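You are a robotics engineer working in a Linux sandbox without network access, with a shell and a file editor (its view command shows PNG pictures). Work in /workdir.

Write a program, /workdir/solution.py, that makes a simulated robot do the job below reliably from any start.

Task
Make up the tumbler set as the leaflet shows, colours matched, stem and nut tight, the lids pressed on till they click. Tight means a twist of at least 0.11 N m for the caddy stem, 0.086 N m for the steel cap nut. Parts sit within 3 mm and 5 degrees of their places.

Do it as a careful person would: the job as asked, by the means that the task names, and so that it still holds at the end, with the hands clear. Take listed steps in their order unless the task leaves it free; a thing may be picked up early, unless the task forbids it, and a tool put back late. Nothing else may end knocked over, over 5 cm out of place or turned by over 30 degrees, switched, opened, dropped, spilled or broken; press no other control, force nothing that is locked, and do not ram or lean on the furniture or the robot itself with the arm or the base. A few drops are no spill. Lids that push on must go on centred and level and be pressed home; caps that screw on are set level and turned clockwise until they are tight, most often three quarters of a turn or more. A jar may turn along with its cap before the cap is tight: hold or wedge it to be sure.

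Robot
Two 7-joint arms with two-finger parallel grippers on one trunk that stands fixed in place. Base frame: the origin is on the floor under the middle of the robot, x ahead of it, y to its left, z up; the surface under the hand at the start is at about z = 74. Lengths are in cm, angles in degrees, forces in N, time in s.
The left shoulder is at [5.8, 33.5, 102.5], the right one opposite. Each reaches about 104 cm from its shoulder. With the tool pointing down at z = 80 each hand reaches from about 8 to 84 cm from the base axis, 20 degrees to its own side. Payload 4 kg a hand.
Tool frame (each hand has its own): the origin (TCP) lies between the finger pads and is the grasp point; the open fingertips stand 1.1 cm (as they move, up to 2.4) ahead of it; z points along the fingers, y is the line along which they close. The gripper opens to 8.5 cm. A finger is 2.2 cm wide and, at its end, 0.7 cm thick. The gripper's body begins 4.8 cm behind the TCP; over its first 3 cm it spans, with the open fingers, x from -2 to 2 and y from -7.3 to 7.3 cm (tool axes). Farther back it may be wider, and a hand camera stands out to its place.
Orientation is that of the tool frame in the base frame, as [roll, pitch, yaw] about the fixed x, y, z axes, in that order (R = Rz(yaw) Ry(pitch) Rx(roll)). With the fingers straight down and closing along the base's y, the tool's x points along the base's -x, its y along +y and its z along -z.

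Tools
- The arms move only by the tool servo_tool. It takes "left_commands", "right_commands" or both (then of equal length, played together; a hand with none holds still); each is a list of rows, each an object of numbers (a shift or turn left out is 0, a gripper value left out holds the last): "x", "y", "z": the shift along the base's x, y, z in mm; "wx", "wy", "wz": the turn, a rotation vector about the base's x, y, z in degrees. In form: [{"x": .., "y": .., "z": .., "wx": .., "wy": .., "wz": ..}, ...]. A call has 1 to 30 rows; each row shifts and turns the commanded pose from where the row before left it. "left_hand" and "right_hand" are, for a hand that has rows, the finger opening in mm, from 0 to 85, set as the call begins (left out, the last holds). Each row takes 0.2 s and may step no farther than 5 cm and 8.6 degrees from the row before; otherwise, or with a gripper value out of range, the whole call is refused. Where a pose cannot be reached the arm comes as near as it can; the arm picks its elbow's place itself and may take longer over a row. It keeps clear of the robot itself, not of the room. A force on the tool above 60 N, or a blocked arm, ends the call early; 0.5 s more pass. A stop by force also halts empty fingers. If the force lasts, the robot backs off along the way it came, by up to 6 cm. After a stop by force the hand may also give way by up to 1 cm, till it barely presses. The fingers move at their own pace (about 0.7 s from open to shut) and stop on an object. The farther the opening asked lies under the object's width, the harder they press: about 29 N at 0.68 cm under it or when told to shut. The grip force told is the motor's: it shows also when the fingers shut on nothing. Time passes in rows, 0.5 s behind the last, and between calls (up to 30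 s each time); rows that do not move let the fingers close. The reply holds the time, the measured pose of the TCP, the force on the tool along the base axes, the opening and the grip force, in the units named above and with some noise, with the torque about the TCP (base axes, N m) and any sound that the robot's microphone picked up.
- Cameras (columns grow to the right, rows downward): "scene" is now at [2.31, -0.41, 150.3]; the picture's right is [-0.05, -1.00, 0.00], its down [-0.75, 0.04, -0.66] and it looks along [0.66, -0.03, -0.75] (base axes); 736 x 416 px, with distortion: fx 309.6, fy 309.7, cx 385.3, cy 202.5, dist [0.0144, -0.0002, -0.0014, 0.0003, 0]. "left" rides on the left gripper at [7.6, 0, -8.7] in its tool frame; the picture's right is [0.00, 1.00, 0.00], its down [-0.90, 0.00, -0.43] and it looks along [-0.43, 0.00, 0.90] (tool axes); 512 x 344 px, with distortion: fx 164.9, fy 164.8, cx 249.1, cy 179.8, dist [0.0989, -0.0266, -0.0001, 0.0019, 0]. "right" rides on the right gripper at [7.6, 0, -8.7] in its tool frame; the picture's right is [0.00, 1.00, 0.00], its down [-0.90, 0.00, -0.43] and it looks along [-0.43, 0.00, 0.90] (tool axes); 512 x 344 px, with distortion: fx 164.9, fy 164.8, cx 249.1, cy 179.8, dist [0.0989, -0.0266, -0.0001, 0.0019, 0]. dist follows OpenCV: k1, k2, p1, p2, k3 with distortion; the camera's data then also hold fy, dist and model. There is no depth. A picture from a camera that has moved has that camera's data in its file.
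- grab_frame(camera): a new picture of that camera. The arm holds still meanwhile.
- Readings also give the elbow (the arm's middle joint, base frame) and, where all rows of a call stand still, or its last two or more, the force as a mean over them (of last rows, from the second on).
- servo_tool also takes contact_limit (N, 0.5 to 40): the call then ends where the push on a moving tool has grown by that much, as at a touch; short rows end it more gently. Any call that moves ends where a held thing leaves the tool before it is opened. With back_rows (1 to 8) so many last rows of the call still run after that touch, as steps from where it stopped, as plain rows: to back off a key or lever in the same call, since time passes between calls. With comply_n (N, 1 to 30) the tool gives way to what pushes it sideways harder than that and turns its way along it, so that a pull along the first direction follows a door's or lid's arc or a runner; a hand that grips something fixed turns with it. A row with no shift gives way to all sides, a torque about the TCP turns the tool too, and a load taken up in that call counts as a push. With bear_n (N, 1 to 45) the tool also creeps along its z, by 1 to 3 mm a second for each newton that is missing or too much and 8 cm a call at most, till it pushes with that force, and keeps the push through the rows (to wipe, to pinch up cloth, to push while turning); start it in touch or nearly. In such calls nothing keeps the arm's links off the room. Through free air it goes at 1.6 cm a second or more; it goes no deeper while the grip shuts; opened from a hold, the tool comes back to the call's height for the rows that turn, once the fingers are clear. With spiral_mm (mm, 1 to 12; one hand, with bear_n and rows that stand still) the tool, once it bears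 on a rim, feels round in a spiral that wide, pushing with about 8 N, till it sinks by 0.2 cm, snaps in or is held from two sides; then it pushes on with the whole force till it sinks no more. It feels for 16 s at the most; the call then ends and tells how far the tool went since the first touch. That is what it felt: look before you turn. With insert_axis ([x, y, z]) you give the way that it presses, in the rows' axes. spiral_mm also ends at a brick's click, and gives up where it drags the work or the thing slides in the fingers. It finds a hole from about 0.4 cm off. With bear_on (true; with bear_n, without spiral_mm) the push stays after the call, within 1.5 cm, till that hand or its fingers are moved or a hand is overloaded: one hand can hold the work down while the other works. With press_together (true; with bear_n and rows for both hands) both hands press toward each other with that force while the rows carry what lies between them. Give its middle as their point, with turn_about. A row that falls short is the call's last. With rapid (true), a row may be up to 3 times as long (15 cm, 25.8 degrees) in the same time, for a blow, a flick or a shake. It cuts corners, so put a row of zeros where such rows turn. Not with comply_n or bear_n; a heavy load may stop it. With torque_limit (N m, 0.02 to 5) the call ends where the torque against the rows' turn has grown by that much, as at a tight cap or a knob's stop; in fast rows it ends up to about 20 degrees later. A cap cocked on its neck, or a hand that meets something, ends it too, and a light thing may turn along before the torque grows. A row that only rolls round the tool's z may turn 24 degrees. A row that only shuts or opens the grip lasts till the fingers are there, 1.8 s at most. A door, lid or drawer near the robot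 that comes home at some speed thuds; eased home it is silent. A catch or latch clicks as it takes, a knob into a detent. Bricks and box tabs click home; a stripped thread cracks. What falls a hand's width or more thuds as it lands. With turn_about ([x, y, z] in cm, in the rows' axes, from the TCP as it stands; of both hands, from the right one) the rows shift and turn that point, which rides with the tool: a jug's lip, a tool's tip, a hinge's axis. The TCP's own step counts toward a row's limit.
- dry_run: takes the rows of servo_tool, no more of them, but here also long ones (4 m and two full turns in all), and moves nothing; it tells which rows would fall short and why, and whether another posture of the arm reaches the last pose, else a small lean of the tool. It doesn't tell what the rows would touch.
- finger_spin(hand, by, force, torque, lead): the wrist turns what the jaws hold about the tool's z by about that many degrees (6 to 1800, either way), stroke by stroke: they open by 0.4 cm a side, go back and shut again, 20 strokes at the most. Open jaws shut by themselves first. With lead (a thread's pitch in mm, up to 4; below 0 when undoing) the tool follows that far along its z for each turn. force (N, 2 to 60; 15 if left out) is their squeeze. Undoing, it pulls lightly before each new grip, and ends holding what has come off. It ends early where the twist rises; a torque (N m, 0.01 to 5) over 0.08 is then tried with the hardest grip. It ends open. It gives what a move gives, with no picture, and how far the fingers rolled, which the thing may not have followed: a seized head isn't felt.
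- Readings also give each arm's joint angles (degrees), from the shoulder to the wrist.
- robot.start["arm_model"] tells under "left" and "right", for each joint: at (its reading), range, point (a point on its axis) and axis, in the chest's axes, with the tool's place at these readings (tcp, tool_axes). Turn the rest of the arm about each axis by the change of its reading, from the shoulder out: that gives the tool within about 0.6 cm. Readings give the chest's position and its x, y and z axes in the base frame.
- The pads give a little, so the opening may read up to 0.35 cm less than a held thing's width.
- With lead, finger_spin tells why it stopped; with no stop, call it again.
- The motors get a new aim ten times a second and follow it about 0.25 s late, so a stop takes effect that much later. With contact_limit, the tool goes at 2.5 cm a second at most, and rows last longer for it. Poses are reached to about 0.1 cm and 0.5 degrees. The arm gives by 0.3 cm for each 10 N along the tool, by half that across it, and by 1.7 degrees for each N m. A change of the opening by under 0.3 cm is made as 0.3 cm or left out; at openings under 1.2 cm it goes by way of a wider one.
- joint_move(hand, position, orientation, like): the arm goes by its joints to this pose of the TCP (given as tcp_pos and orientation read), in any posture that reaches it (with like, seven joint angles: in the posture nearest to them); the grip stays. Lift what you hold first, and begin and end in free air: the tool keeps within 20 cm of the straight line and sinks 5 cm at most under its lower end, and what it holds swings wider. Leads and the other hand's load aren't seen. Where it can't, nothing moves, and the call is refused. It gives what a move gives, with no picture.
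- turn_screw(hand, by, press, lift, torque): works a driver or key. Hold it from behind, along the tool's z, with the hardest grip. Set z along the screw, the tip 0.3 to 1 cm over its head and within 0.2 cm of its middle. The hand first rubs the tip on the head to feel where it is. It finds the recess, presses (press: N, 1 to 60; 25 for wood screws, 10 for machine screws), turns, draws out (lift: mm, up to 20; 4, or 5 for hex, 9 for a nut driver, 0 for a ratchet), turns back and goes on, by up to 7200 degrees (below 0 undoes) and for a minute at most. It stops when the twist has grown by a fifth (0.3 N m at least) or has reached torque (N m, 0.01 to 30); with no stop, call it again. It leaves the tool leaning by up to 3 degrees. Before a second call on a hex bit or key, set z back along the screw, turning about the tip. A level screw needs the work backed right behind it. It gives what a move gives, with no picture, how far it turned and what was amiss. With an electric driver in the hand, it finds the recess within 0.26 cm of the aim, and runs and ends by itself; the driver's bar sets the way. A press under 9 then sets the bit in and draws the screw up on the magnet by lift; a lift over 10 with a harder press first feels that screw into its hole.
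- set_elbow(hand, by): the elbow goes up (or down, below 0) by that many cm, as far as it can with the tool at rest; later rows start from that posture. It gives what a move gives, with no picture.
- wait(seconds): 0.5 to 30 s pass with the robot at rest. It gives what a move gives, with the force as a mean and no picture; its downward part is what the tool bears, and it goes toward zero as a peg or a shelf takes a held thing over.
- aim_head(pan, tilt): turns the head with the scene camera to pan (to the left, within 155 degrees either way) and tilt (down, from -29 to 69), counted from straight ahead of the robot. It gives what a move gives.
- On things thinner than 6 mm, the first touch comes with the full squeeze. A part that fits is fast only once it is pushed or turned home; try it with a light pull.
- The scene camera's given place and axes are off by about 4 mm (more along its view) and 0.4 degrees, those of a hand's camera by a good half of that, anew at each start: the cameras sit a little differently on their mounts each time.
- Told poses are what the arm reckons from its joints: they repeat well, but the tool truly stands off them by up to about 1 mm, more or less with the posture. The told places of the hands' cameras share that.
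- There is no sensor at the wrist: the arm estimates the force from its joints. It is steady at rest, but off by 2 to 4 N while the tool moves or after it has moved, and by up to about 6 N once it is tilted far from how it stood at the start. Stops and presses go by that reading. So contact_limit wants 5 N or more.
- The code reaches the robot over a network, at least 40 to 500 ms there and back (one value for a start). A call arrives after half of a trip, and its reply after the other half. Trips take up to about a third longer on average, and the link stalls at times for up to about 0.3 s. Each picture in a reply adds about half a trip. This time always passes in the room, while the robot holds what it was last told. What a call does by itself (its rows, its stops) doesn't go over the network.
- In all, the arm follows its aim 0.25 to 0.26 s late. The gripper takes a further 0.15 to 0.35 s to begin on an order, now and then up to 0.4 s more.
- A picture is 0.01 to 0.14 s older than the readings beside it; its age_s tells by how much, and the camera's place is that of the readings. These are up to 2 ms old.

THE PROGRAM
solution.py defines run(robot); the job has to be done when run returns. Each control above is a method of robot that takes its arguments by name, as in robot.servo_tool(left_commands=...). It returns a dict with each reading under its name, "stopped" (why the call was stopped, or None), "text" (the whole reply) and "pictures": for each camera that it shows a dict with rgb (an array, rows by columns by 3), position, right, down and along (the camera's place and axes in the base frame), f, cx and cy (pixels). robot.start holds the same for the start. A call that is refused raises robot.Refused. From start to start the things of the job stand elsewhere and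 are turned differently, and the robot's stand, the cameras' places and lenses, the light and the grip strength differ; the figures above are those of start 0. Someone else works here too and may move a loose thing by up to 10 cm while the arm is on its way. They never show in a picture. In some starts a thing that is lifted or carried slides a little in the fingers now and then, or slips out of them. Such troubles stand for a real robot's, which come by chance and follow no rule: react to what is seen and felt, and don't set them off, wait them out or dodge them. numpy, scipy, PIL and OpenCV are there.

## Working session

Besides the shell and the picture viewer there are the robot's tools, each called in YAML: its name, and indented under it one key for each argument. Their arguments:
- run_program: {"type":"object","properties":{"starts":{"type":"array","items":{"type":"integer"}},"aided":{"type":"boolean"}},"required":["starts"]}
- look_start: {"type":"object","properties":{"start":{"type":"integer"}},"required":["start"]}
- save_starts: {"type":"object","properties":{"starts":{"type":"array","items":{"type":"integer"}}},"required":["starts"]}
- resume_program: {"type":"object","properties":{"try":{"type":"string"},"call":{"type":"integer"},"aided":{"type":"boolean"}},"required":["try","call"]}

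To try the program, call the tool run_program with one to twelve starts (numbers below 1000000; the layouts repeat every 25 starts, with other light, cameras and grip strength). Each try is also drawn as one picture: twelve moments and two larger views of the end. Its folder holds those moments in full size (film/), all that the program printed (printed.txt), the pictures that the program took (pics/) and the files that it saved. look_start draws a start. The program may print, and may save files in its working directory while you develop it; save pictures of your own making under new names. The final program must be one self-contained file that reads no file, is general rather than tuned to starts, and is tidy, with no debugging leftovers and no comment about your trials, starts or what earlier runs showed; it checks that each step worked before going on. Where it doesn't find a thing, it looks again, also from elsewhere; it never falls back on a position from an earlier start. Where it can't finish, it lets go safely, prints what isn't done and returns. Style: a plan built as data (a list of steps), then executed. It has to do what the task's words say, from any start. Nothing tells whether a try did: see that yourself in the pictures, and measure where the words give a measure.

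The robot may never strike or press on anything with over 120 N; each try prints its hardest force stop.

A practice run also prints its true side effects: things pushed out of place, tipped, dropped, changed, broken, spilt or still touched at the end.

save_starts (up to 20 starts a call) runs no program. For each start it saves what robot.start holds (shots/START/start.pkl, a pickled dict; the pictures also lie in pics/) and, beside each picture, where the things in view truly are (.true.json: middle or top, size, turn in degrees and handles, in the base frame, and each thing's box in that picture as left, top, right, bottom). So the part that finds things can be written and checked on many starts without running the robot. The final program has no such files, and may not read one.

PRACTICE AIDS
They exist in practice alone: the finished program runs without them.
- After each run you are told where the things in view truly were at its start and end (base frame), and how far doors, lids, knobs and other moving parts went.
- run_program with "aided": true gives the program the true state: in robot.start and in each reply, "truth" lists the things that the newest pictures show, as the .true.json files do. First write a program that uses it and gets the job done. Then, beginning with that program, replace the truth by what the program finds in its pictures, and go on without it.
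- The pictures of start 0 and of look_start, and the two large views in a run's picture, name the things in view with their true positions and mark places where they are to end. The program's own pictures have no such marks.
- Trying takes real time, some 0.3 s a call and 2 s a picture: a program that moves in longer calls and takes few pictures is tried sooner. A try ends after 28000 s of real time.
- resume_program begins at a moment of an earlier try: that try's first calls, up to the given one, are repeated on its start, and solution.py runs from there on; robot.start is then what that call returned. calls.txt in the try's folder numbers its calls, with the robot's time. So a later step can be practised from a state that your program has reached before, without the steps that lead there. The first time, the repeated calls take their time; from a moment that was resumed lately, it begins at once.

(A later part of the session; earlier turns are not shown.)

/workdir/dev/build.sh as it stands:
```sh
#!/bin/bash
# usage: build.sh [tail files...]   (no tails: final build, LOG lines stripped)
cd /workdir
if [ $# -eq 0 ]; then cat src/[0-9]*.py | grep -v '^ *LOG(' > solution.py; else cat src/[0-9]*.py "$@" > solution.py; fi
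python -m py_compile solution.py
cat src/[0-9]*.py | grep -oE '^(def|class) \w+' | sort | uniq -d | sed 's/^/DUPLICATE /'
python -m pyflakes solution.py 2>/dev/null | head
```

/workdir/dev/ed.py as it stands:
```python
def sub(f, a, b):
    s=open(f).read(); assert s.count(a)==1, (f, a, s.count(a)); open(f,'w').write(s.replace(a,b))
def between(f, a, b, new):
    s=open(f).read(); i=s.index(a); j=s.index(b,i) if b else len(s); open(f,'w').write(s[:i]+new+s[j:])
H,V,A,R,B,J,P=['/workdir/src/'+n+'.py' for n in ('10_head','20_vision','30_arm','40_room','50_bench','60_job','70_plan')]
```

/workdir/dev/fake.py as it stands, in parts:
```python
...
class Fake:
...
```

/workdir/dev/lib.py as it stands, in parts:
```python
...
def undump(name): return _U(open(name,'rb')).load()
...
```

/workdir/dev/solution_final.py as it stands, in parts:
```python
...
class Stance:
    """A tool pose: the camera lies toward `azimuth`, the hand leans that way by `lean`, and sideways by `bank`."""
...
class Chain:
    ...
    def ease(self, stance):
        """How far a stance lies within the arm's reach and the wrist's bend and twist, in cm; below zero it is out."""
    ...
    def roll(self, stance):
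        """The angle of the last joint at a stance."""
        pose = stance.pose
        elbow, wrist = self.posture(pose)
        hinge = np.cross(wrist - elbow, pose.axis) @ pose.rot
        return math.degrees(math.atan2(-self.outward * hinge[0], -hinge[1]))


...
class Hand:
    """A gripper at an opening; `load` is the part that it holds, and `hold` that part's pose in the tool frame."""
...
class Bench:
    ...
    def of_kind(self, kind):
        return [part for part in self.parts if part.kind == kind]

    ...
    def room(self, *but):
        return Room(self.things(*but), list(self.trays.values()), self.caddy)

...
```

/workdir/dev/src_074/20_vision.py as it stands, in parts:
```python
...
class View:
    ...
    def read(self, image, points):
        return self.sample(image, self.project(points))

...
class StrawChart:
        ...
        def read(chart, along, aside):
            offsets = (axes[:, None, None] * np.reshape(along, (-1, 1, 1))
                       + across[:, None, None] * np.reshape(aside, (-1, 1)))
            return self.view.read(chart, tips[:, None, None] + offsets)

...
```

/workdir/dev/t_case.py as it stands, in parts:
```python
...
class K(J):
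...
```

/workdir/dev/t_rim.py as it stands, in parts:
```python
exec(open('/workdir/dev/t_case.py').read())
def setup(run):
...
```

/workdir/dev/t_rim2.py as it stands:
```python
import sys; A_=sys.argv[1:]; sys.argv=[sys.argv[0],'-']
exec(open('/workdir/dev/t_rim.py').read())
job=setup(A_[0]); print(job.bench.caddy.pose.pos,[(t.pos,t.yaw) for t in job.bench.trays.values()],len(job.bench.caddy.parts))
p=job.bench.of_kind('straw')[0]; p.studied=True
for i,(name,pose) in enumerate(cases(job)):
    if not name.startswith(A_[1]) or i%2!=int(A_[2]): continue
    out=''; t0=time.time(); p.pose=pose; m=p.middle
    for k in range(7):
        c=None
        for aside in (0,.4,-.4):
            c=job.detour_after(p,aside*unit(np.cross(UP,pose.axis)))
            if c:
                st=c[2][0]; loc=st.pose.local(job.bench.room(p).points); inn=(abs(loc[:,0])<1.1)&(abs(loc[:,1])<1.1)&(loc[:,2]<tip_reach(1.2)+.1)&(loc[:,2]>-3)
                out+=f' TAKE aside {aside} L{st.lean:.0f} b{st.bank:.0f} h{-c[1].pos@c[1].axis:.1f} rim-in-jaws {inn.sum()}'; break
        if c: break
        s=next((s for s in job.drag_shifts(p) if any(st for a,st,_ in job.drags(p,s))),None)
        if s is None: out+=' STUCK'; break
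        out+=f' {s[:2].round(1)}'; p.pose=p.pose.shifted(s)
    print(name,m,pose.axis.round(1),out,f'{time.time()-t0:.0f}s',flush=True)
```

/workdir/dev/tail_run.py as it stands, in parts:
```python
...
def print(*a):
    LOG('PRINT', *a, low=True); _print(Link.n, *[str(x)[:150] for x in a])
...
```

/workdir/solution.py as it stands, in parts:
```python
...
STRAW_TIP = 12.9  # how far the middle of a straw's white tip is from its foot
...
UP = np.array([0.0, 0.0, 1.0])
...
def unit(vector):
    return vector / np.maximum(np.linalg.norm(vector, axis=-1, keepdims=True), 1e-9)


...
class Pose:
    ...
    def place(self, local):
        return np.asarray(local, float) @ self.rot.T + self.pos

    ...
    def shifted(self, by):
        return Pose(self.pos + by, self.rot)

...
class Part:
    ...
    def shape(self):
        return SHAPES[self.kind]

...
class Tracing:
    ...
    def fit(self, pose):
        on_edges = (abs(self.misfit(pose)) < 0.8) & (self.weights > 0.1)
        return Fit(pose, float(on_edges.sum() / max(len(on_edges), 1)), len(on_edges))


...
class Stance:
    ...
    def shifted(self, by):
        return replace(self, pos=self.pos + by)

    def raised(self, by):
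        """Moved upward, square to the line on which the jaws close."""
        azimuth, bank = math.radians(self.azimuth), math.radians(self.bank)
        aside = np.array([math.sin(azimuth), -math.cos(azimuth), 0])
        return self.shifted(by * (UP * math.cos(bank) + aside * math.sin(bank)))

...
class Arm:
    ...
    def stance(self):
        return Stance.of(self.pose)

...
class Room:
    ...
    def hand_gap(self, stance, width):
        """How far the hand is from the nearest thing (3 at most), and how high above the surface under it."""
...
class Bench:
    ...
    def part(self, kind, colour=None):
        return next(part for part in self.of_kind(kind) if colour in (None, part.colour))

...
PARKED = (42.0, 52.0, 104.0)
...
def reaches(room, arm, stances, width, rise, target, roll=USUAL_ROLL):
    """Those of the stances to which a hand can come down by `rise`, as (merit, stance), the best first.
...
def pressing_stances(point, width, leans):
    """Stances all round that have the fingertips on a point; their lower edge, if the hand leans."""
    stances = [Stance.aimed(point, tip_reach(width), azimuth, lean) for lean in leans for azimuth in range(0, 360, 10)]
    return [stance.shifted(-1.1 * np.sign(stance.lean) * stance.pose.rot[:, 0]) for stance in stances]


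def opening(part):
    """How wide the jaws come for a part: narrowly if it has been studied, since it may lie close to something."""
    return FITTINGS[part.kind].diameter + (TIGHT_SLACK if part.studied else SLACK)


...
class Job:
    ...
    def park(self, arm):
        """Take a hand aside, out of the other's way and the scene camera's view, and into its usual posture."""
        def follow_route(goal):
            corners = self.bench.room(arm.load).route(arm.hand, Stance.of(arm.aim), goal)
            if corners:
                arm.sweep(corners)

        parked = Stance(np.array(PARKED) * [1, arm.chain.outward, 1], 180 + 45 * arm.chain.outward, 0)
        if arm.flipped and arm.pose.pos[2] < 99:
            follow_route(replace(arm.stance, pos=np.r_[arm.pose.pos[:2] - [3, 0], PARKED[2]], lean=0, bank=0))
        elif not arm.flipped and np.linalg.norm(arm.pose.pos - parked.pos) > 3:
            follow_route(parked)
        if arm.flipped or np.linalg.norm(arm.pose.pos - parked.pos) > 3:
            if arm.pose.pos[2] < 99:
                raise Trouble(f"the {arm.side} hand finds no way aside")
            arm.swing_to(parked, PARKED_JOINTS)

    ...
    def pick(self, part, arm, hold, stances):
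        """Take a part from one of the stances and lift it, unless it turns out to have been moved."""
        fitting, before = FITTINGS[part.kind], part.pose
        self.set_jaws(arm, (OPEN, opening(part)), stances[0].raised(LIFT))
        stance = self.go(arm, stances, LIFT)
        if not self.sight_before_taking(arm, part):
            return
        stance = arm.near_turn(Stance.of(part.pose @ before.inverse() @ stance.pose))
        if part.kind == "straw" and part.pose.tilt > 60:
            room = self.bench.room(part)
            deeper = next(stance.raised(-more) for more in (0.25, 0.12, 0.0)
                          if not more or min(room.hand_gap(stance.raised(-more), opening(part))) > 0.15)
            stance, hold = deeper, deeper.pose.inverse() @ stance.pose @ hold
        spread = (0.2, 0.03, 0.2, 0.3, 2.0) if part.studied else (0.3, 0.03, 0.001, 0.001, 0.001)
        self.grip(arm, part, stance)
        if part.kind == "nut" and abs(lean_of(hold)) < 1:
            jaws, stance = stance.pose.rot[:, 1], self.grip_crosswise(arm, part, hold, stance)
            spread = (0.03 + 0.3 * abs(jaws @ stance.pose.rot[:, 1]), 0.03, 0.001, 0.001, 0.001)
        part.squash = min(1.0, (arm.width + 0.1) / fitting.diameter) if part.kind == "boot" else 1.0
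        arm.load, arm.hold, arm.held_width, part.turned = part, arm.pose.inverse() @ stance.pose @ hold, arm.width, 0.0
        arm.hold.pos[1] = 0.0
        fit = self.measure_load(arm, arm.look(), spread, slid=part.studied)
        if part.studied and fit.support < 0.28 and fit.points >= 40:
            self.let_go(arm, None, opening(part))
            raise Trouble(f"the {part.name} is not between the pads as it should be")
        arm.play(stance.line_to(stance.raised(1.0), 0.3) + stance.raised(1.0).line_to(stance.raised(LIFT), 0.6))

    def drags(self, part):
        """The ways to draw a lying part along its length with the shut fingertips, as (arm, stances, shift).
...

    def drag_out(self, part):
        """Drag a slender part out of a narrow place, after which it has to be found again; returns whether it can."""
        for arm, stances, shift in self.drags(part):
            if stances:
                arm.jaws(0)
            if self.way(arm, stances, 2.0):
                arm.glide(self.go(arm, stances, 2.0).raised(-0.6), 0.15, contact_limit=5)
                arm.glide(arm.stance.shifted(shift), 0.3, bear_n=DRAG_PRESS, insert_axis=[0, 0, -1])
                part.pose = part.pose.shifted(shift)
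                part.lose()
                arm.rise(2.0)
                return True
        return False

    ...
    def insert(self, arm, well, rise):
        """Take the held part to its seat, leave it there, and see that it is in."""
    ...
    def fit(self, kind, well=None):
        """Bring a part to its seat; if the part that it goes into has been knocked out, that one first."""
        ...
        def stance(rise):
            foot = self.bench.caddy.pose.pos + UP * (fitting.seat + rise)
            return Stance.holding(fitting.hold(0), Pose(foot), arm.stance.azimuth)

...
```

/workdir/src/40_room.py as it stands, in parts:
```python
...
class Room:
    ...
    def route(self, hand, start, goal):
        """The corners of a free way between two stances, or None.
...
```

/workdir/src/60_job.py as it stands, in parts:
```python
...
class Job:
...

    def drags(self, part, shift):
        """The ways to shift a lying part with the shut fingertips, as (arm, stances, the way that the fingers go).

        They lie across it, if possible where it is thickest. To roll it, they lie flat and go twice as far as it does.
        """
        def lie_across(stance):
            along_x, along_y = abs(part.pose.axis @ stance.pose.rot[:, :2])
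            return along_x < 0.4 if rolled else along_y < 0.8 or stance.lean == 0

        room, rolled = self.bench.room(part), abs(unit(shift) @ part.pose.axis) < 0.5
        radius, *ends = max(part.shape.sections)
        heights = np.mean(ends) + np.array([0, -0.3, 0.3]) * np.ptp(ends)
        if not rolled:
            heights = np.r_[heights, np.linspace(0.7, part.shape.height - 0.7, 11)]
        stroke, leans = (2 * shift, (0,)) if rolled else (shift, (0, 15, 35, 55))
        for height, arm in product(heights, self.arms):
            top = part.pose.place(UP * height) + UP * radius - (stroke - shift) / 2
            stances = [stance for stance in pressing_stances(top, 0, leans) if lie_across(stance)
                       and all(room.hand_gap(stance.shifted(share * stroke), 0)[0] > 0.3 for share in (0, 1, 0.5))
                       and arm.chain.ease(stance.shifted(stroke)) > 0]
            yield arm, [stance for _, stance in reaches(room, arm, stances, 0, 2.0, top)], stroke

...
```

run_program:
  starts: [110,114,160,174]
  aided: true

```text
start 110: the program ran to its end; ended at 1181 s after 464 calls; force stops 0; side effects: tb straw1 is still touched; picture: runs/078_start110/film.png
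truly, at the start (base frame, cm): tumbler caddy middle [66.1, -1.1, 75.6], turned -93.0 degrees; teal silicone boot middle [61.3, 40.4, 75.9], turned -36.0 degrees; teal tumbler middle [68.4, 25.5, 79.3], turned -90.0 degrees; steel straw middle [75.1, -18.0, 81.7], turned -90.0 degrees; orange silicone boot middle [52.1, 33.6, 75.9], turned -19.0 degrees; orange tumbler middle [83.5, 25.7, 78.7], turned -106.0 degrees; steel straw middle [75.1, -23.2, 81.7], turned -90.0 degrees; green silicone boot middle [60.9, 22.5, 75.9], turned -90.0 degrees; green tumbler middle [59.7, 31.9, 79.3], turned -167.0 degrees; steel straw middle [75.1, -28.4, 81.7], turned -90.0 degrees; purple silicone boot middle [53.4, 22.5, 75.9], turned -90.0 degrees; purple tumbler middle [69.5, 40.0, 79.3], turned -56.0 degrees; steel straw middle [75.1, -33.6, 81.7], turned -90.0 degrees; round caddy grip middle [58.3, -26.2, 75.5], turned -177.0 degrees; teal tumbler lid middle [68.8, -19.9, 75.4], turned -34.0 degrees; orange tumbler lid middle [61.2, -19.5, 75.4], turned 114.0 degrees
truly, at the end (base frame, cm): tumbler caddy middle [57.9, -1.1, 75.6], turned -93.0 degrees; teal silicone boot middle [61.3, 40.4, 75.9], turned -36.0 degrees; teal tumbler middle [68.4, 25.5, 79.3], turned -90.0 degrees; steel straw middle [54.5, -11.7, 78.5], turned 96.0 degrees; orange tumbler middle [83.5, 25.7, 78.7], turned -106.0 degrees; steel straw middle [75.1, -23.2, 81.7], turned -90.0 degrees; green silicone boot middle [60.9, 22.5, 75.9], turned -90.0 degrees; steel straw middle [75.1, -28.4, 81.7], turned -90.0 degrees; purple silicone boot middle [53.4, 22.5, 75.9], turned -90.0 degrees; purple tumbler middle [69.5, 40.0, 79.3], turned -56.0 degrees; steel straw middle [75.1, -33.6, 81.7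], turned -90.0 degrees; round caddy grip middle [58.3, -26.2, 75.5], turned -177.0 degrees; teal tumbler lid middle [68.8, -19.9, 75.4], turned -34.0 degrees; orange tumbler lid middle [61.2, -19.5, 75.4], turned 114.0 degrees; green tumbler lid middle [53.2, -16.9, 75.4], turned 22.0 degrees; purple tumbler lid middle [60.5, -45.7, 74.8], turned 87.0 degrees
151 GOT IT left
464 GOT IT left

start 114: the program ran to its end; ended at 424 s after 200 calls; force stops 0; side effects: none; picture: runs/078_start114/film.png
truly, at the start (base frame, cm): tumbler caddy middle [67.6, -10.0, 75.6], turned -90.0 degrees; teal silicone boot middle [60.9, 23.5, 75.9], turned -90.0 degrees; teal tumbler middle [68.4, 15.5, 79.3], turned -90.0 degrees; steel straw middle [74.9, -28.6, 81.7], turned -94.0 degrees; orange silicone boot middle [53.1, 28.7, 75.9], turned -118.0 degrees; orange tumbler middle [83.5, 15.4, 78.7], turned 101.0 degrees; steel straw middle [74.6, -33.8, 81.7], turned -94.0 degrees; green silicone boot middle [60.9, 12.5, 75.9], turned -90.0 degrees; green tumbler middle [67.1, 26.3, 79.3], turned -79.0 degrees; steel straw middle [74.2, -38.9, 81.7], turned -94.0 degrees; purple silicone boot middle [53.9, 11.7, 75.9], turned 112.0 degrees; purple tumbler middle [76.1, 26.5, 79.3], turned -90.0 degrees; steel straw middle [73.9, -44.1, 81.7], turned -94.0 degrees; round caddy grip middle [67.0, -49.3, 75.5], turned 7.0 degrees; teal tumbler lid middle [64.2, -41.1, 75.4], turned -86.0 degrees; orange tumbler lid middle [61.8, -29.2, 75.4], turned -94.0 degrees
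truly, at the end (base frame, cm): tumbler caddy middle [58.0, -10.0, 75.6], turned -90.0 degrees; teal silicone boot middle [60.9, 23.5, 75.9], turned -90.0 degrees; teal tumbler middle [68.4, 15.5, 79.3], turned -90.0 degrees; steel straw middle [47.1, -43.3, 74.5], turned 178.0 degrees; orange silicone boot middle [53.1, 28.7, 75.9], turned -118.0 degrees; orange tumbler middle [83.5, 15.4, 78.7], turned 101.0 degrees; steel straw middle [74.6, -33.7, 81.7], turned -94.0 degrees; green tumbler middle [67.1, 26.3, 79.3], turned -79.0 degrees; steel straw middle [74.2, -38.9, 81.7], turned -94.0 degrees; purple tumbler middle [76.1, 26.5, 79.3], turned -90.0 degrees; steel straw middle [73.9, -44.1, 81.7], turned -94.0 degrees; round caddy grip middle [67.0, -49.3, 75.5], turned 7.0 degrees; teal tumbler lid middle [64.2, -41.1, 75.4], turned -86.0 degrees; orange tumbler lid middle [61.8, -29.2, 75.4], turned -94.0 degrees; green tumbler lid middle [53.8, -28.7, 75.4], turned -94.0 degrees; purple tumbler lid middle [51.9, -40.1, 75.4], turned 140.0 degrees
154 the jaws missed the straw
200 the jaws missed the straw

start 160: the program crashed; ended at 130 s after 68 calls; force stops 0; side effects: none; picture: runs/078_start160/film.png
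truly, at the start (base frame, cm): tumbler caddy middle [66.1, -1.1, 75.6], turned -93.0 degrees; teal silicone boot middle [61.3, 40.4, 75.9], turned -36.0 degrees; teal tumbler middle [68.4, 25.5, 79.3], turned -90.0 degrees; steel straw middle [75.1, -18.0, 81.7], turned -90.0 degrees; orange silicone boot middle [52.1, 33.6, 75.9], turned -19.0 degrees; orange tumbler middle [83.5, 25.7, 78.7], turned -106.0 degrees; steel straw middle [75.1, -23.2, 81.7], turned -90.0 degrees; green silicone boot middle [60.9, 22.5, 75.9], turned -90.0 degrees; green tumbler middle [59.7, 31.9, 79.3], turned -167.0 degrees; steel straw middle [75.1, -28.4, 81.7], turned -90.0 degrees; purple silicone boot middle [53.4, 22.5, 75.9], turned -90.0 degrees; purple tumbler middle [69.5, 40.0, 79.3], turned -56.0 degrees; steel straw middle [75.1, -33.6, 81.7], turned -90.0 degrees; round caddy grip middle [58.3, -26.2, 75.5], turned -177.0 degrees; teal tumbler lid middle [68.8, -19.9, 75.4], turned -34.0 degrees; orange tumbler lid middle [61.2, -19.5, 75.4], turned 114.0 degrees
truly, at the end (base frame, cm): tumbler caddy middle [58.0, -1.2, 75.6], turned -93.0 degrees; teal silicone boot middle [61.3, 40.4, 75.9], turned -36.0 degrees; teal tumbler middle [68.4, 25.5, 79.3], turned -90.0 degrees; steel straw middle [65.5, -15.7, 75.1], turned 90.0 degrees; orange silicone boot middle [52.1, 33.6, 75.9], turned -19.0 degrees; orange tumbler middle [83.5, 25.7, 78.7], turned -106.0 degrees; steel straw middle [75.1, -23.2, 81.7], turned -90.0 degrees; green silicone boot middle [60.9, 22.5, 75.9], turned -90.0 degrees; green tumbler middle [59.7, 31.9, 79.3], turned -167.0 degrees; steel straw middle [75.1, -28.4, 81.7], turned -90.0 degrees; purple silicone boot middle [53.4,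 22.5, 75.9], turned -90.0 degrees; purple tumbler middle [69.5, 40.0, 79.3], turned -56.0 degrees; steel straw middle [75.1, -33.6, 81.7], turned -90.0 degrees; round caddy grip middle [58.3, -26.2, 75.5], turned -177.0 degrees; teal tumbler lid middle [68.8, -19.9, 75.4], turned -34.0 degrees; orange tumbler lid middle [61.2, -19.5, 75.4], turned 114.0 degrees
Traceback (most recent call last):
  File "solution.py", line 3102, in run
    if not lay_at_rim(job, part, io, rnd): continue
           ~~~~~~~~~~^^^^^^^^^^^^^^^^^^^^
  File "solution.py", line 3091, in lay_at_rim
    part.lose(); arm.jaws(2.0); arm.stay(8); job.recover(None); return True
                                             ~~~~~~~~~~~^^^^^^
  File "solution.py", line 2937, in recover
    self.back_off()
    ~~~~~~~~~~~~~^^
  File "solution.py", line 2933, in back_off
    self.go(arm, [Stance.of(arm.aim).raised(share * rise) for share in (1, 0.7, 0.4, 0)])
    ~~~~~~~^^^^^^^^^^^^^^^^^^^^^^^^^^^^^^^^^^^^^^^^^^^^^^^^^^^^^^^^^^^^^^^^^^^^^^^^^^^^^^
  File "solution.py", line 2033, in go
    self.park(other)
    ~~~~~~~~~^^^^^^^
  File "solution.py", line 2056, in park
    raise Trouble(f"the {arm.side} hand finds no way aside")
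<run_path>.Trouble: the left hand finds no way aside

During handling of the above exception, another exception occurred:

Traceback (most recent call last):
  File "solution.py", line 3103, in run
    except Trouble as e: LOG('drop trouble', e, low=True); job.back_off()
                                                           ~~~~~~~~~~~~^^
  File "solution.py", line 2933, in back_off
    self.go(arm, [Stance.of(arm.aim).raised(share * rise) for share in (1, 0.7, 0.4, 0)])
    ~~~~~~~^^^^^^^^^^^^^^^^^^^^^^^^^^^^^^^^^^^^^^^^^^^^^^^^^^^^^^^^^^^^^^^^^^^^^^^^^^^^^^
  File "solution.py", line 2033, in go
    self.park(other)
    ~~~~~~~~~^^^^^^^
  File "solution.py", line 2056, in park
    raise Trouble(f"the {arm.side} hand finds no way aside")
<run_path>.Trouble: the left hand finds no way aside

start 174: the program ran to its end; ended at 1507 s after 555 calls; force stops 0; side effects: none; picture: runs/078_start174/film.png
truly, at the start (base frame, cm): tumbler caddy middle [66.4, -1.3, 75.6], turned -85.0 degrees; teal silicone boot middle [60.1, 31.0, 75.9], turned 160.0 degrees; teal tumbler middle [68.4, 25.5, 79.3], turned -90.0 degrees; steel straw middle [76.0, -16.6, 81.7], turned -90.0 degrees; orange silicone boot middle [52.5, 37.1, 75.9], turned 101.0 degrees; orange tumbler middle [82.5, 25.6, 78.7], turned 33.0 degrees; steel straw middle [76.0, -21.8, 81.7], turned -90.0 degrees; green silicone boot middle [60.9, 22.5, 75.9], turned -90.0 degrees; green tumbler middle [68.4, 36.5, 79.3], turned -90.0 degrees; steel straw middle [76.0, -27.0, 81.7], turned -90.0 degrees; purple silicone boot middle [53.4, 22.5, 75.9], turned -90.0 degrees; purple tumbler middle [74.8, 33.0, 79.3], turned -179.0 degrees; steel straw middle [75.9, -32.2,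 81.7], turned -90.0 degrees; round caddy grip middle [70.1, -30.1, 75.5], turned 116.0 degrees; teal tumbler lid middle [60.9, -35.7, 75.4], turned 53.0 degrees; orange tumbler lid middle [70.3, -16.3, 75.4], turned -6.0 degrees
truly, at the end (base frame, cm): tumbler caddy middle [57.9, -1.2, 75.6], turned -85.0 degrees; teal silicone boot middle [60.1, 31.0, 75.9], turned 160.0 degrees; teal tumbler middle [68.4, 25.5, 79.3], turned -90.0 degrees; steel straw middle [65.9, -11.0, 74.5], turned 91.0 degrees; orange silicone boot middle [52.5, 37.1, 75.9], turned 101.0 degrees; orange tumbler middle [82.5, 25.6, 78.7], turned 33.0 degrees; steel straw middle [75.8, -21.2, 81.7], turned -90.0 degrees; green silicone boot middle [60.9, 22.5, 75.9], turned -90.0 degrees; green tumbler middle [68.4, 36.5, 79.3], turned -90.0 degrees; steel straw middle [75.9, -26.4, 81.7], turned -90.0 degrees; purple silicone boot middle [53.4, 22.5, 75.9], turned -90.0 degrees; purple tumbler middle [74.8, 33.0, 79.3], turned -179.0 degrees; steel straw middle [75.9, -31.6, 81.7], turned -90.0 degrees; round caddy grip middle [70.0, -29.5, 75.5], turned 117.0 degrees; teal tumbler lid middle [61.0, -35.3, 75.4], turned 54.0 degrees; orange tumbler lid middle [70.0, -15.7, 75.4], turned -5.0 degrees
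156 GOT IT left
435 the jaws missed the straw
555 the straw slipped out of the fingers
```

```bash
cd /workdir && cp dev/solution_074.py solution.py; for d in runs/077_*; do echo "## $d"; grep 'study straw\|truth.* 8[0-9]$\|truth.* 9[0-9]$\|drag straw\|bear_n.: 6\|DROP\|NO LAY\|PRINT\|grip straw\|put down\|trouble' $d/log.txt | grep -v " 3$" | sed 's/  */ /g; s/{.*}//' | cut -c1-130; done
```

```text
## runs/077_*grep: runs/077_*/log.txt: No such file or directory
```

```bash
cd /workdir && for d in runs/078_*; do echo "## $d"; grep 'study straw\|truth.* 8[0-9]$\|truth.* 9[0-9]$\|drag straw\|bear_n.: 6\|DROP\|NO LAY\|PRINT\|grip straw\|put down\|trouble' $d/log.txt | grep -v "study.* 3$" | sed 's/  */ /g; s/{.*}//; s/study straw \[[^]]*\]/study/' | cut -c1-110; done; tail -12 runs/078_start160/log.txt | cut -c1-200
```

```text
## runs/078_start110
 60 117 grip straw left [ 73.89 -17.24 83.89 147.64 40.61 0.08] 0.81 31.8
! 67 139 DROP near -1 [ 50.23 -33.78 75.84] [0. 1. 0.02] 0.75
! 100 206 study [ 50.78 -33.84 75.12] [0.01 1. 0.02] 0.96 765 6
! 100 206 truth [50.7, -33.8, 75.1] 89
! 107 236 drag straw right [ 50.04 -28.01 78.15 -169.8 0.1 -0.2 ] [ 1.6 -0.02 0. ]
 108 239 . servo r  [53.22, -28.08, 78.13] F [0.1, -0.4, 8.3] w 0.0 21.9 
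! 138 297 study [ 52.15 -33.87 75.12] [0.04 1. 0.02] 1.0 763 6
! 138 297 truth [52.3, -33.9, 75.1] 89
! 149 332 grip straw left [ 52.47 -27.39 77.47 -92.44 -28.53 -0.01] 1.15 31.4
! 151 334 PRINT GOT IT left
! 157 349 DROP inner 1 [ 59.45 -13.29 76.62] [-1. -0. 0.02] 2.1
! 190 417 study [ 59.31 -13.82 74.43] [-1. 0.01 0.04] 0.55 753 6
! 190 417 truth [59.4, -13.4, 74.5] 89
! 199 444 truth [59.4, -13.4, 74.5] 89
! 222 499 study [ 59.27 -14.36 75.57] [-0.98 0.13 -0.13] 0.51 774 6
! 222 499 truth [59.4, -13.4, 74.5] 89
! 254 577 study [ 59.34 -13.67 74.52] [-1. 0.03 0.02] 0.66 763 6
! 254 577 truth [59.4, -13.4, 74.5] 89
! 261 619 drag straw left [ 53.81 -13.22 77.75 -129.93 15.1 0.1 ] [-5. 0.14 0. ]
! 262 623 . servo l  [49.09, -13.06, 76.6] F [3.5, -0.3, 5.8] w 0.0 23.1 heard: thud
! 293 687 study [ 58.52 -13.71 74.52] [-1. 0.02 0.02] 0.74 758 6
! 293 687 truth [58.6, -13.4, 74.5] 89
! 300 728 drag straw left [ 53.12 -13.09 77.72 -129.87 15.3 -0.1 ] [-5. 0.12 0. ]
! 301 732 . servo l  [48.49, -12.88, 76.6] F [4.8, 0.8, 7.2] w 0.0 23.3 heard: thud
! 333 800 study [ 58.38 -13.62 74.52] [-1. 0.03 0.02] 0.78 759 6
! 333 800 truth [58.4, -13.6, 74.5] 89
! 339 843 drag straw left [ 53.15 -13.33 77.7 -170.27 15. -0.48] [-5. 0.14 0. ]
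! 340 847 . servo l  [48.22, -13.13, 76.65] F [1.6, -0.3, -0.9] w 0.0 23.4 heard: thud
! 371 915 study [ 58.11 -13.02 74.52] [-1. -0.09 0.02] 0.75 759 6
! 371 915 truth [58.2, -13.1, 74.5] 89
! 377 960 drag straw left [ 52.59 -13.27 77.73 -130.25 15.2 0.19] [-4.98 -0.43 0. ]
 378 964 . servo l  [47.72, -13.84, 77.68] F [0.9, 0.0, 5.0] w 0.0 22.4 
! 407 1025 study [ 54.51 -13.8 74.52] [-1. 0. 0.02] 0.88 742 6
! 407 1025 truth [54.5, -13.4, 74.5] 89
! 413 1064 drag straw left [ 47.97 -14.57 77.53 -90. 0.1 -0.4 ] [ 0. 1.6 -0. ]
 414 1067 . servo l  [47.86, -11.49, 77.5] F [-2.9, 0.2, 6.4] w 0.0 22.1 
! 446 1135 study [ 54.47 -11.78 74.52] [-1. -0.06 0.02] 0.8 768 6
! 446 1135 truth [54.5, -11.8, 74.5] 89
! 462 1178 grip straw left [ 46.89 -12.33 76.61 3.52 -48.82 -0. ] 1.12 31.6
! 464 1181 PRINT GOT IT left
## runs/078_start114
 61 113 grip straw right [ 73.35 -28.26 83.87 168.07 41.18 -0.04] 0.82 28.8
! 63 116 NO LAY
! 67 127 DROP near 1 [ 47.27 -42.61 75.87] [-0.07 -1. 0.02] 1.35
! 102 190 study [ 47.44 -42.46 74.52] [-0.06 -1. 0.02] 0.75 766 6
! 102 190 truth [47.4, -42.5, 74.5] 89
! 106 213 drag straw right [ 46.8 -48.66 77.72 39.67 15. 0.1 ] [-0.31 -4.99 0. ]
! 107 217 . servo r  [46.57, -53.26, 76.6] F [-0.9, 6.6, 6.7] w 0.0 22.5 heard: thud
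! 139 276 study [ 47.57 -43.26 75.16] [-0.08 -0.99 -0.08] 0.84 760 6
! 139 276 truth [47.1, -43.3, 74.5] 89
! 154 318 grip straw left [ 46.42 -36.99 77.44 -96.78 -15.24 29.91] 0.0 22.1
! 154 318 PRINT the jaws missed the straw
! 186 382 study [ 47.58 -43.29 75.14] [-0.08 -0.99 -0.08] 0.82 757 6
! 186 382 truth [47.1, -43.3, 74.5] 89
! 200 424 grip straw left [ 46.44 -36.97 77.43 -97.04 -15.13 29.9 ] 0.0 23.6
! 200 424 PRINT the jaws missed the straw
## runs/078_start160
 58 105 grip straw left [ 73.81 -17.2 83.93 149.18 39.41 -0.19] 0.8 40.6
! 65 125 DROP inner -1 [ 65.45 -15.62 75.87] [-1. -0. 0.02] 0.75
! 68 130 drop trouble the left hand finds no way aside
## runs/078_start174
 61 121 grip straw left [ 74.52 -15.67 83.94 148.06 39.31 -0.19] 0.8 35.0
! 67 140 DROP near -1 [ 51.55 -32.59 75.79] [-0. 1. 0.02] 0.75
! 102 225 study [ 50.97 -32.62 75.12] [0.04 1. 0.02] 0.86 763 6
! 102 225 truth [51.2, -32.6, 75.1] 89
! 109 254 drag straw right [ 50.43 -26.78 78.13 -170. 0.2 -0. ] [ 1.6 -0.06 0. ]
 110 257 . servo r  [53.58, -26.76, 78.12] F [-2.2, 0.8, 6.2] w 0.0 24.4 
! 142 320 study [ 52.73 -32.62 75.12] [0. 1. 0.02] 0.96 764 6
! 142 320 truth [52.8, -32.6, 75.1] 89
! 154 355 grip straw left [ 52.65 -26.05 77.45 -89.18 -28.66 0.02] 1.12 35.0
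! 156 358 PRINT GOT IT left
! 162 373 DROP inner 1 [ 60.19 -12.45 75.87] [-1. -0. 0.02] 1.35
! 198 448 study [ 60.26 -12.58 75. ] [-1. 0.01 0. ] 0.79 768 6
! 198 448 truth [60.3, -12.4, 74.5] 89
! 206 490 drag straw left [ 54.15 -12.13 77.7 130.18 35.1 0.16] [-5. 0.05 0. ]
! 207 494 . servo l  [49.36, -12.05, 76.78] F [1.6, 3.6, 3.2] w 0.0 25.5 heard: thud
! 237 560 study [ 60.34 -12.09 74.52] [-1. -0.02 0.02] 0.9 777 6
! 237 560 truth [60.3, -12.1, 74.5] 89
! 244 604 drag straw left [ 55.1 -12.04 77.71 -140.08 15.1 0.29] [-5. -0.12 0. ]
! 245 609 . servo l  [50.12, -12.21, 76.57] F [1.1, 0.6, 0.5] w 0.0 25.4 heard: thud
! 275 674 study [ 59.75 -12.02 74.52] [-1. -0.05 0.02] 0.82 766 6
! 275 674 truth [59.7, -12.0, 74.5] 89
! 282 719 drag straw left [ 54.37 -12.05 77.7 -139.95 15.1 -0.19] [ 4.99 0.26 -0. ]
 283 723 . servo l  [59.23, -11.79, 77.46] F [-2.2, -0.8, 4.9] w 0.0 25.6 
! 314 793 study [ 60.82 -11.68 74.52] [-1. -0.04 0.02] 0.81 762 6
! 314 793 truth [60.7, -11.7, 74.5] 89
! 320 837 drag straw left [ 55.46 -11.61 77.69 -149.83 14.9 0.1 ] [ 3. 0.13 -0. ]
 321 840 . servo l  [58.36, -11.59, 77.48] F [-2.7, -0.4, 4.7] w 0.0 25.5 
! 348 904 study [ 61.49 -11.71 74.52] [-1. -0.05 0.02] 0.77 762 6
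! 348 904 truth [61.4, -11.7, 74.5] 89
! 353 946 drag straw left [ 56.26 -11.87 77.72 -150. 14.8 -0. ] [ 3. 0.16 -0. ]
 354 949 . servo l  [59.04, -11.84, 77.48] F [-1.7, 0.2, 5.6] w 0.0 24.6 
! 386 1022 study [ 62.2 -11.76 74.52] [-1. -0.05 0.02] 0.79 762 6
! 386 1022 truth [62.1, -11.8, 74.5] 89
! 393 1067 drag straw left [ 56.8 -11.86 77.72 -139.67 15.2 -0.1 ] [ 3. 0.16 -0. ]
 394 1070 . servo l  [59.73, -11.77, 77.5] F [-3.4, -0.6, 4.8] w 0.0 24.9 
! 423 1138 study [ 63.01 -11.82 74.52] [-1. -0.06 0.02] 0.82 758 6
! 423 1138 truth [62.9, -11.8, 74.5] 89
! 435 1173 grip straw right [ 68.58 -11.42 76.64 -176.38 -0.97 -0. ] 0.0 25.1
! 435 1173 PRINT the jaws missed the straw
! 465 1236 study [ 62.9 -11.61 74.52] [-1. -0.04 0.02] 0.78 763 6
! 465 1236 truth [62.8, -11.6, 74.5] 89
! 472 1277 drag straw left [ 57.48 -11.68 77.71 -149.83 14.8 0.1 ] [ 3. 0.13 -0. ]
 473 1280 . servo l  [60.43, -11.57, 77.5] F [-2.1, 0.0, 2.7] w 0.0 24.7 
! 504 1351 study [ 64.16 -11.58 74.52] [-1. -0.05 0.02] 0.78 760 6
! 504 1351 truth [64.1, -11.6, 74.5] 89
! 512 1399 drag straw left [ 58.75 -11.73 77.71 -150.15 15.1 -0.19] [ 4.99 0.24 -0. ]
 513 1403 . servo l  [63.62, -11.62, 77.45] F [-2.7, -0.9, 5.0] w 0.0 26.0 
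! 543 1473 study [ 66.07 -11.27 74.52] [-1. -0.03 0.02] 0.87 754 6
! 543 1473 truth [66.0, -11.2, 74.5] 89
! 553 1504 grip straw right [ 68.8 -10.74 76.58 1.84 0.45 0. ] 0.63 33.5
! 555 1506 PRINT the straw slipped out of the fingers
  60 108     . servo l  [73.81, -17.23, 87.93] F [-0.3, 0.0, 0.1] w 0.8 40.3 
  60 108 route left [[74, -17, 88, 149, 39, 0], [54, -19, 88, 208, 10, 3], [59, -19, 90, 269, -16, 6], [63, -16, 80, 360, -49, 10]]
  61 118     . servo l  [62.44, -17.03, 82.24] F [-1.1, -0.6, 1.6] w 0.8 41.1 
  62 119     . servo l  [63.26, -16.3, 79.72] F [-0.1, -1.3, 0.5] w 0.8 40.7 
  63 121     . set_e l {'by': -4.843030590911255} [63.32, -16.31, 79.68] F [-1.0, -0.7, 1.5] w 0.8 40.3 
  64 122     . servo l  [63.24, -16.31, 79.8] F [0.0, -1.0, 0.6] w 0.8 40.5 
  65 125     . servo l {'contact_limit': 5} [63.3, -15.94, 77.85] F [-1.0, -1.9, 1.8] w 0.8 41.1 
! 65 125 DROP inner -1 [ 65.45 -15.62  75.87] [-1.   -0.    0.02] 0.75
  66 126     . servo l {'left_hand': 20.0} [63.27, -16.02, 77.85] F [-1.0, -2.6, 0.9] w 1.96 0.1 
  67 129     . servo l  [63.27, -16.02, 77.86] F [-1.0, -2.7, 0.9] w 1.96 0.1 
  68 130     . servo l  [63.23, -16.51, 80.82] F [-0.8, -1.2, 0.6] w 1.96 0.1 
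! 68 130 drop trouble the left hand finds no way aside
```

```bash
cd /workdir && grep -n "misread" src/*.py; grep -n "^def measure_straw" -A48 src/20_vision.py; sed -n '/    def route/,/^def middle_first/p' src/40_room.py; grep "^  *\(139\|186\) .*straw" runs/078_start114/log.txt | sed 's/  */ /g' | awk '{k=$0; gsub(/[][]/," ",k); n=split(k,a," "); if (a[n-2]>0.35) print}' | head -30
cat > /tmp/t.py <<'E'
import sys; sys.argv=sys.argv[:1]
exec(open('/workdir/dev/t_case.py').read())
f=Fake(10); job=K(f); job.bench=undump(sorted(glob.glob('/workdir/runs/078_start160/v*.pkl'))[-1])['bench']; arm=job.arms[0]
st=Stance(np.array([63.23,-16.51,80.82]),0,-49,10); room=job.bench.room(job.bench.of_kind('straw')[0]); print(arm.chain.ease(st),arm.chain.roll(st))
for back,aside,z in [(3,0,104),(8,0,104),(8,10,104),(13,20,104),(13,20,100)]:
    g=replace(st,pos=np.array([63.23-back,-16.51+aside,z]),lean=0,bank=0); t=time.time(); r=room.route(Hand(arm.chain,1.96,None,None),st,g); print(back,aside,z,arm.chain.ease(g),arm.chain.roll(g),r and len(r),time.time()-t)
E
python /tmp/t.py
```

```text
src/10_head.py:216:    `misread` poses, and did not get it from the `fumbled` stances. The hands on the `shunted` sides had to set it down
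src/10_head.py:226:    misread: tuple = ()
src/20_vision.py:619:                     for wrong in nut.misread)
src/60_job.py:576:                part.misread += (part.pose,)
698:def measure_straw(views, straw, place, guess, room):
699-    """The best fit of a straw that rests near a place; its support counts the tip's and the tube's shades too.
700-
701-    For each likely tip, random poses that have their tip there are bred from the best so far.
702-    """
703-    def evidence(tips, axes):
704-        return pooled([chart.evidence(tips, axes) for chart in charts])
705-
706-    random, charts, rough = np.random.default_rng(0), [StrawChart(view, room.things) for view in views], []
707-    for tip in islice(likely_tips(charts, place, room.things), 14):
708-        axes = unit(random.normal(size=(9000, 3)) * np.array([[1, 1, 1], [1, 1, 0.2]])[np.arange(9000) % 2])
709-        tips = tip + random.normal(0, 0.25, axes.shape)
710-        for scatter in (0.4, 0.3, 0.2, 0.12, 0.06, 0.0):
711-            resting, scores = room.bears(straw, tips - STRAW_TIP * axes, axes), np.zeros(len(axes))
712-            scores[resting] = evidence(tips[resting], axes[resting]).prod(axis=0)
713-            best = np.repeat(np.argsort(-scores)[:8], 50)
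714-            tips = tips[best] + random.normal(0, scatter, (len(best), 3))
715-            axes = unit(axes[best] + random.normal(0, scatter / 10, (len(best), 3)))
716-        rough.append((-scores.max(), len(rough), Pose(tips[0] - STRAW_TIP * axes[0], frames_along(axes[0]))))
717-    fits = []
718-    for pose in [pose for *_, pose in sorted(rough)[:6]] + [guess]:
719-        for fit in resting_fits(views, straw, measure_near(views, straw, pose, 0.4, 2.5, room.things), room):
720-            tip, tube = evidence(fit.pose.place([UP * STRAW_TIP]), fit.pose.axis[None])[:, 0]
721-            resting = room.bears(straw, fit.pose.pos[None], fit.pose.axis[None])[0]
722-            fits.append(replace(fit, support=fit.support + 0.75 * tip + 0.3 * tube - (0.35 if resting else 0.65)))
723-            LOG("   straw", fit.pose.place(UP * 7.1), fit.pose.axis, round(fit.support, 2), fit.points, round(tip, 2), round(tube, 2), resting)
724-    return max(fits, key=lambda fit: fit.support * min(fit.points / 40 / len(views), 1))
725-
726-
727-def between_pads(part, tool, spread):
728-    """The freedom of a held part: along the pads, across them and along its axis, and in tilt about the TCP."""
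729-    across = tool.rot[:, 1]
730-    axes = np.array([np.cross(across, part.pose.axis), across, part.pose.axis]).T
731-    return Freedom(spread + (0.001,), axes, UP * part.pose.local(tool.pos)[2])
732-
733-
734-def measure_foot(view, straw, lid):
735-    """The pose of a held straw, swung about the pads, in which it best covers the dull streak that it makes on a lid.
736-
737-    The very end of the tube mirrors the lid, and so is not part of the streak.
738-    """
739-    def cover(pose):
740-        streak = pose.shifted(0.55 * pose.axis)
741-        hidden = straw.blocks(streak.local(points), streak.local(view.eye), 0.0)
742-        return votes[hidden].sum() - 0.3 * np.linalg.norm(pose.pos - straw.pose.pos)
743-
744-    across = steps(2, 0.08)
745-    spots = grid(across, across, [lid.shape.height])
746-    points, on_lid = lid.pose.place(spots), abs(flat(spots) - 1.3) < 0.7
    def route(self, hand, start, goal):
        """The corners of a free way between two stances, or None.

        An empty hand likes to travel high; a loaded one keeps low and over the table, where a fall does least harm. The
        berth widens away from the ends; more slowly, if a load is not to be got out of a narrow place otherwise.
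        """
        chain = hand.chain
        swing = chain.outward * (chain.roll(start) - chain.roll(goal))
        ends = (start, replace(goal, azimuth=start.azimuth + swing + wrap(goal.azimuth - start.azimuth - swing)))
        gaps = [self.gap(hand, end) for end in ends]
        least_ease = min(0.0, chain.ease(start) - 0.1)
        nearest = min(TABLE_FRONT + 3.5, start.pos[0] - 0.5, goal.pos[0] - 0.5) if hand.load else 35.0

        def free(stance):
            apart = [np.linalg.norm((stance.values - end.values) * STANCE_METRIC) for end in ends]
            berth = min(WIDE_BERTH, *(gap - 0.2 + widening * way for gap, way in zip(gaps, apart)))
            return (stance.pos[0] > nearest and chain.ease(stance) > least_ease
                    and (abs(chain.roll(stance)) < 168 or apart[0] < 1.5) and self.gap(hand, stance) > berth)

        def burden(stance):
            strain = 1 + 0.2 * max(2 - chain.ease(stance), 0)
            if hand.load:
                return strain + 0.04 * (stance.pos[2] - TABLE) + 0.15 * max(TABLE_FRONT + 9 - stance.pos[0], 0)
            return strain + 0.15 * max(92 - stance.pos[2], 0)

        def passable(first, second):
            return all(map(free, middle_first(stances[first].line_to(stances[second], 1.2))))

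        for count, spread, widening in ((250, 8, 0.08), (900, 14, 0.08), (500, 8, 0.015)):
            if widening < 0.08 and not (hand.load and gaps[0] < 1.5):
                break
            stances = list(ends) + [stance for stance in waypoints(*ends, count, spread) if free(stance)]
            places = np.array([stance.values for stance in stances]) * STANCE_METRIC
            burdens = np.array([burden(stance) for stance in stances])
            lengths = np.linalg.norm(places - places[:, None], axis=2)
            order = cheapest_way(lengths * (burdens + burdens[:, None]) / 2 + 2, passable)
            if order:
                return [stances[index] for index in order]
        return None


def waypoints(start, goal, count, spread):
    """Stances that a way may pass: straight above its ends, and scattered about and above the line between them."""
    random = np.random.default_rng(0)
    shares = np.clip(random.uniform(-0.4, 1.4, (count, 1)) + random.normal(0, 0.25, (count, 2)), 0, 1)
    values = start.values + shares[:, [0, 0, 0, 1, 1, 1]] * (goal.values - start.values)
    scatter = random.normal(size=(count, 6)) * [1, 0.7, 1.6, 2, 0, 0] * random.uniform(1, spread, (count, 1))
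    scatter[:, 2] = abs(scatter[:, 2])
    values[:, 4:] *= random.choice([1, 1, 0.5, 0], (count, 1))
    return [end.raised(rise) for end in (start, goal) for rise in (2, 4, 7, 10, 14, 19)] + [
        Stance(row[:3], *row[3:]) for row in values + scatter]


def middle_first(items):
 139 276 straw [ 47.57 -43.26 75.16] [-0.08 -0.99 -0.08] 0.68 760 0.53 0.36 True
 139 276 straw [ 47.56 -43.27 75.2 ] [-0.07 -0.99 -0.08] 0.66 759 0.52 0.36 True
 186 382 straw [ 47.69 -43.31 74.63] [-0.08 -1. -0.03] 0.6 764 0.36 0.33 True
 186 382 straw [ 47.62 -43.31 74.52] [-0.07 -1. 0.02] 0.67 763 0.41 0.34 True
 186 382 straw [ 47.59 -43.29 75.18] [-0.08 -0.99 -0.08] 0.67 757 0.51 0.35 True
 186 382 straw [ 47.58 -43.29 75.14] [-0.08 -0.99 -0.08] 0.69 757 0.5 0.34 True
 186 382 straw [ 47.69 -43.31 74.71] [-0.08 -1. -0.01] 0.59 762 0.4 0.34 True
 186 382 straw [ 47.62 -43.31 74.52] [-0.07 -1. 0.02] 0.67 763 0.41 0.34 True
 186 382 straw [ 47.6 -43.28 75.2 ] [-0.08 -0.99 -0.08] 0.66 757 0.51 0.35 True
9.16587682686108 -98.88880224321619
3 0 104 -8.120644819030034 -42.59191157141998 None 1.645986795425415
8 0 104 -4.839799199119838 -45.35164490062995 None 1.8817951679229736
8 10 104 1.2072657758508285 -50.658359890558174 3 0.0801398754119873
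13 20 104 8.561234333884336 -59.2898408535796 3 0.09882903099060059
13 20 100 11.379076424336532 -61.426159115105534 3 0.10217833518981934
```

```bash
cd /workdir && cat > /tmp/e.py <<'E'
import sys; sys.path.insert(0,'/workdir/dev')
from ed import *
between(J,'    def drags(self, part, shift):','    def drag_out(','''    def drags(self, part, shift):
        """The ways to shift a lying part with the shut fingertips, as (arm, stances, the way that the fingers go).

        They lie across it. To roll it, they lie flat on its thickest section and go twice as far as it does.
        """
        def lie_across(stance):
            along_x, along_y = abs(part.pose.axis @ stance.pose.rot[:, :2])
            return along_x < 0.4 if rolled else along_y < 0.8 or stance.lean == 0

        room, rolled = self.bench.room(part), abs(unit(shift) @ part.pose.axis) < 0.5
        stroke, leans = (2 * shift, (0,)) if rolled else (shift, (0, 15, 35, 55))
        tops = [part.pose.place(UP * height) + UP * radius - (stroke - shift) / 2
                for radius, bottom, top in ([max(part.shape.sections)] if rolled else part.shape.sections)
                for height in np.arange(bottom + 1.3, top - 1, 1.3)]
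        for top, arm in product(tops, self.arms):
            stances = [stance for stance in pressing_stances(top, 0, leans) if lie_across(stance)
                       and all(room.hand_gap(stance.shifted(share * stroke), 0)[0] > 0.3 for share in (0, 1, 0.5))
                       and arm.chain.ease(stance.shifted(stroke)) > 0]
            yield arm, [stance for _, stance in reaches(room, arm, stances, 0, 2.0, top)], stroke

''')
sub(J,'''            deeper = next(stance.raised(-more) for more in (0.25, 0.12, 0.0)
                          if not more or min(room.hand_gap(stance.raised(-more), opening(part))) > 0.15)
''','''            gaps = {more: room.hand_gap(stance.raised(-more), opening(part)) for more in (0.25, 0.2, 0.15, 0.1)}
            deeper = stance.raised(-next((more for more, (gap, height) in gaps.items() if gap > 0.15 and height > 0), 0))
''')
sub(J,'''            follow_route(replace(arm.stance, pos=np.r_[arm.pose.pos[:2] - [3, 0], PARKED[2]], lean=0, bank=0))
''','''            above = replace(arm.stance, pos=np.r_[arm.pose.pos[:2] - [3, 0], PARKED[2]], lean=0, bank=0)
            homeward = (above.shifted(share * (parked.pos - above.pos)) for share in np.arange(0, 1, 0.1))
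            follow_route(next((stance for stance in homeward if arm.chain.ease(stance) > 0.5), above))
''')
sub(V,'''            fits.append(replace(fit, support=fit.support + 0.75 * tip + 0.3 * tube - (0.35 if resting else 0.65)))
''','''            misses = sum(np.linalg.norm(fit.pose.place(ends) - wrong.place(ends)) < 0.3 for wrong in straw.misread)
            doubt = (0.35 if resting else 0.65) + 0.1 * misses
            fits.append(replace(fit, support=fit.support + 0.75 * tip + 0.3 * tube - doubt))
''')
sub(V,'''    fits = []
    for pose in [pose for *_, pose in sorted(rough)[:6]] + [guess]:''','''    fits, ends = [], UP * np.array([[0], [STRAW_TIP]])
    for pose in [pose for *_, pose in sorted(rough)[:6]] + [guess]:''')
sub(V,'''    For each likely tip, random poses that have their tip there are bred from the best so far.
''','''    For each likely tip, random poses that have their tip there are bred from the best so far. A pose at which the jaws
    have missed the straw counts less.
''')
E
python /tmp/e.py; bash dev/build.sh; python dev/lint.py; cp dev/solution_074.py solution.py
sed -i 's/s=next((s for s in job.drag_shifts(p) if any(st for a,st,_ in job.drags(p,s))),None)/s,st=next(((s,st) for s in job.drag_shifts(p) for a,st,_ in job.drags(p,s) if st),(None,0))/; s/out+=f. {s\[:2\].round(1)}.;/out+=f" {s[:2].round(1)}h{p.pose.local(st[0].pose.place(UP*2.4))[2]:.0f}L{st[0].lean:.0f}a{st[0].azimuth:.0f}";/; s/range(7)/range(2)/' dev/t_rim2.py
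export OMP_NUM_THREADS=1 OPENBLAS_NUM_THREADS=1; timeout 100 python dev/t_rim2.py 066_start160 right 1 > /tmp/a0 2>&1 & timeout 100 python dev/t_rim2.py 066_start174 "right near" 0 > /tmp/a1 2>&1; wait; cat /tmp/a0 /tmp/a1
```

```text
unused run
2981 lines; over 120: 1 over 125: 0 max 121
[]
[57.67 -1.22 76.2 ] [(array([64.4 , 28.8 , 75.25]), 0.0), (array([ 64.4 , -28.8 ,  75.25]), 0.0)] 15
right inner out s-5 d-1 [ 59.4  -13.7   74.53] [-1. -0.  0.]  [-5. -0.]h2L15a310 [-3. -0.]h0L15a220 24s
right inner out s4 d-1 [ 68.4  -13.7   74.53] [-1. -0.  0.]  [-5. -0.]h11L15a310 [-5. -0.]h6L15a320 34s
right inner in  s-5 d-1 [ 59.4  -15.5   75.13] [-1. -0.  0.]  [ 0.  -1.6]h13L0a250 TAKE aside 0 L-1 b-0 h7.0 rim-in-jaws 0 8s
right inner in  s4 d-1 [ 68.4  -15.5   75.13] [-1. -0.  0.]  [ 0.  -1.6]h13L0a290 TAKE aside 0 L-1 b-0 h7.0 rim-in-jaws 0 8s
right near out s-5 d-1 [ 48.3  -33.8   74.53] [ 0. -1.  0.]  [ 0. -5.]h1L15a320 TAKE aside 0 L-49 b0 h14.7 rim-in-jaws 0 13s
[58.08 -1.17 76.2 ] [(array([64.4 , 28.8 , 75.25]), 0.0), (array([ 65.6 , -27.6 ,  75.25]), 0.0)] 15
right near out s-5 d1 [ 49.5  -32.6   74.53] [0. 1. 0.]  [-0. -5.]h1L15a40 [-0. -3.]h0L15a70 24s
right near out s4 d1 [ 49.5  -23.6   74.53] [0. 1. 0.]  [-0. -5.]h1L15a40 [-0. -5.]h1L15a40 38s
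right near in  s-5 d1 [ 51.3  -32.6   75.13] [0. 1. 0.]  [ 1.6 -0. ]h13L0a190 TAKE aside 0 L-1 b-0 h7.0 rim-in-jaws 0 8s
right near in  s4 d1 [ 51.3  -23.6   75.13] [0. 1. 0.]  [ 1.6 -0. ]h13L0a160 TAKE aside 0 L-1 b-0 h7.0 rim-in-jaws 0 8s
```

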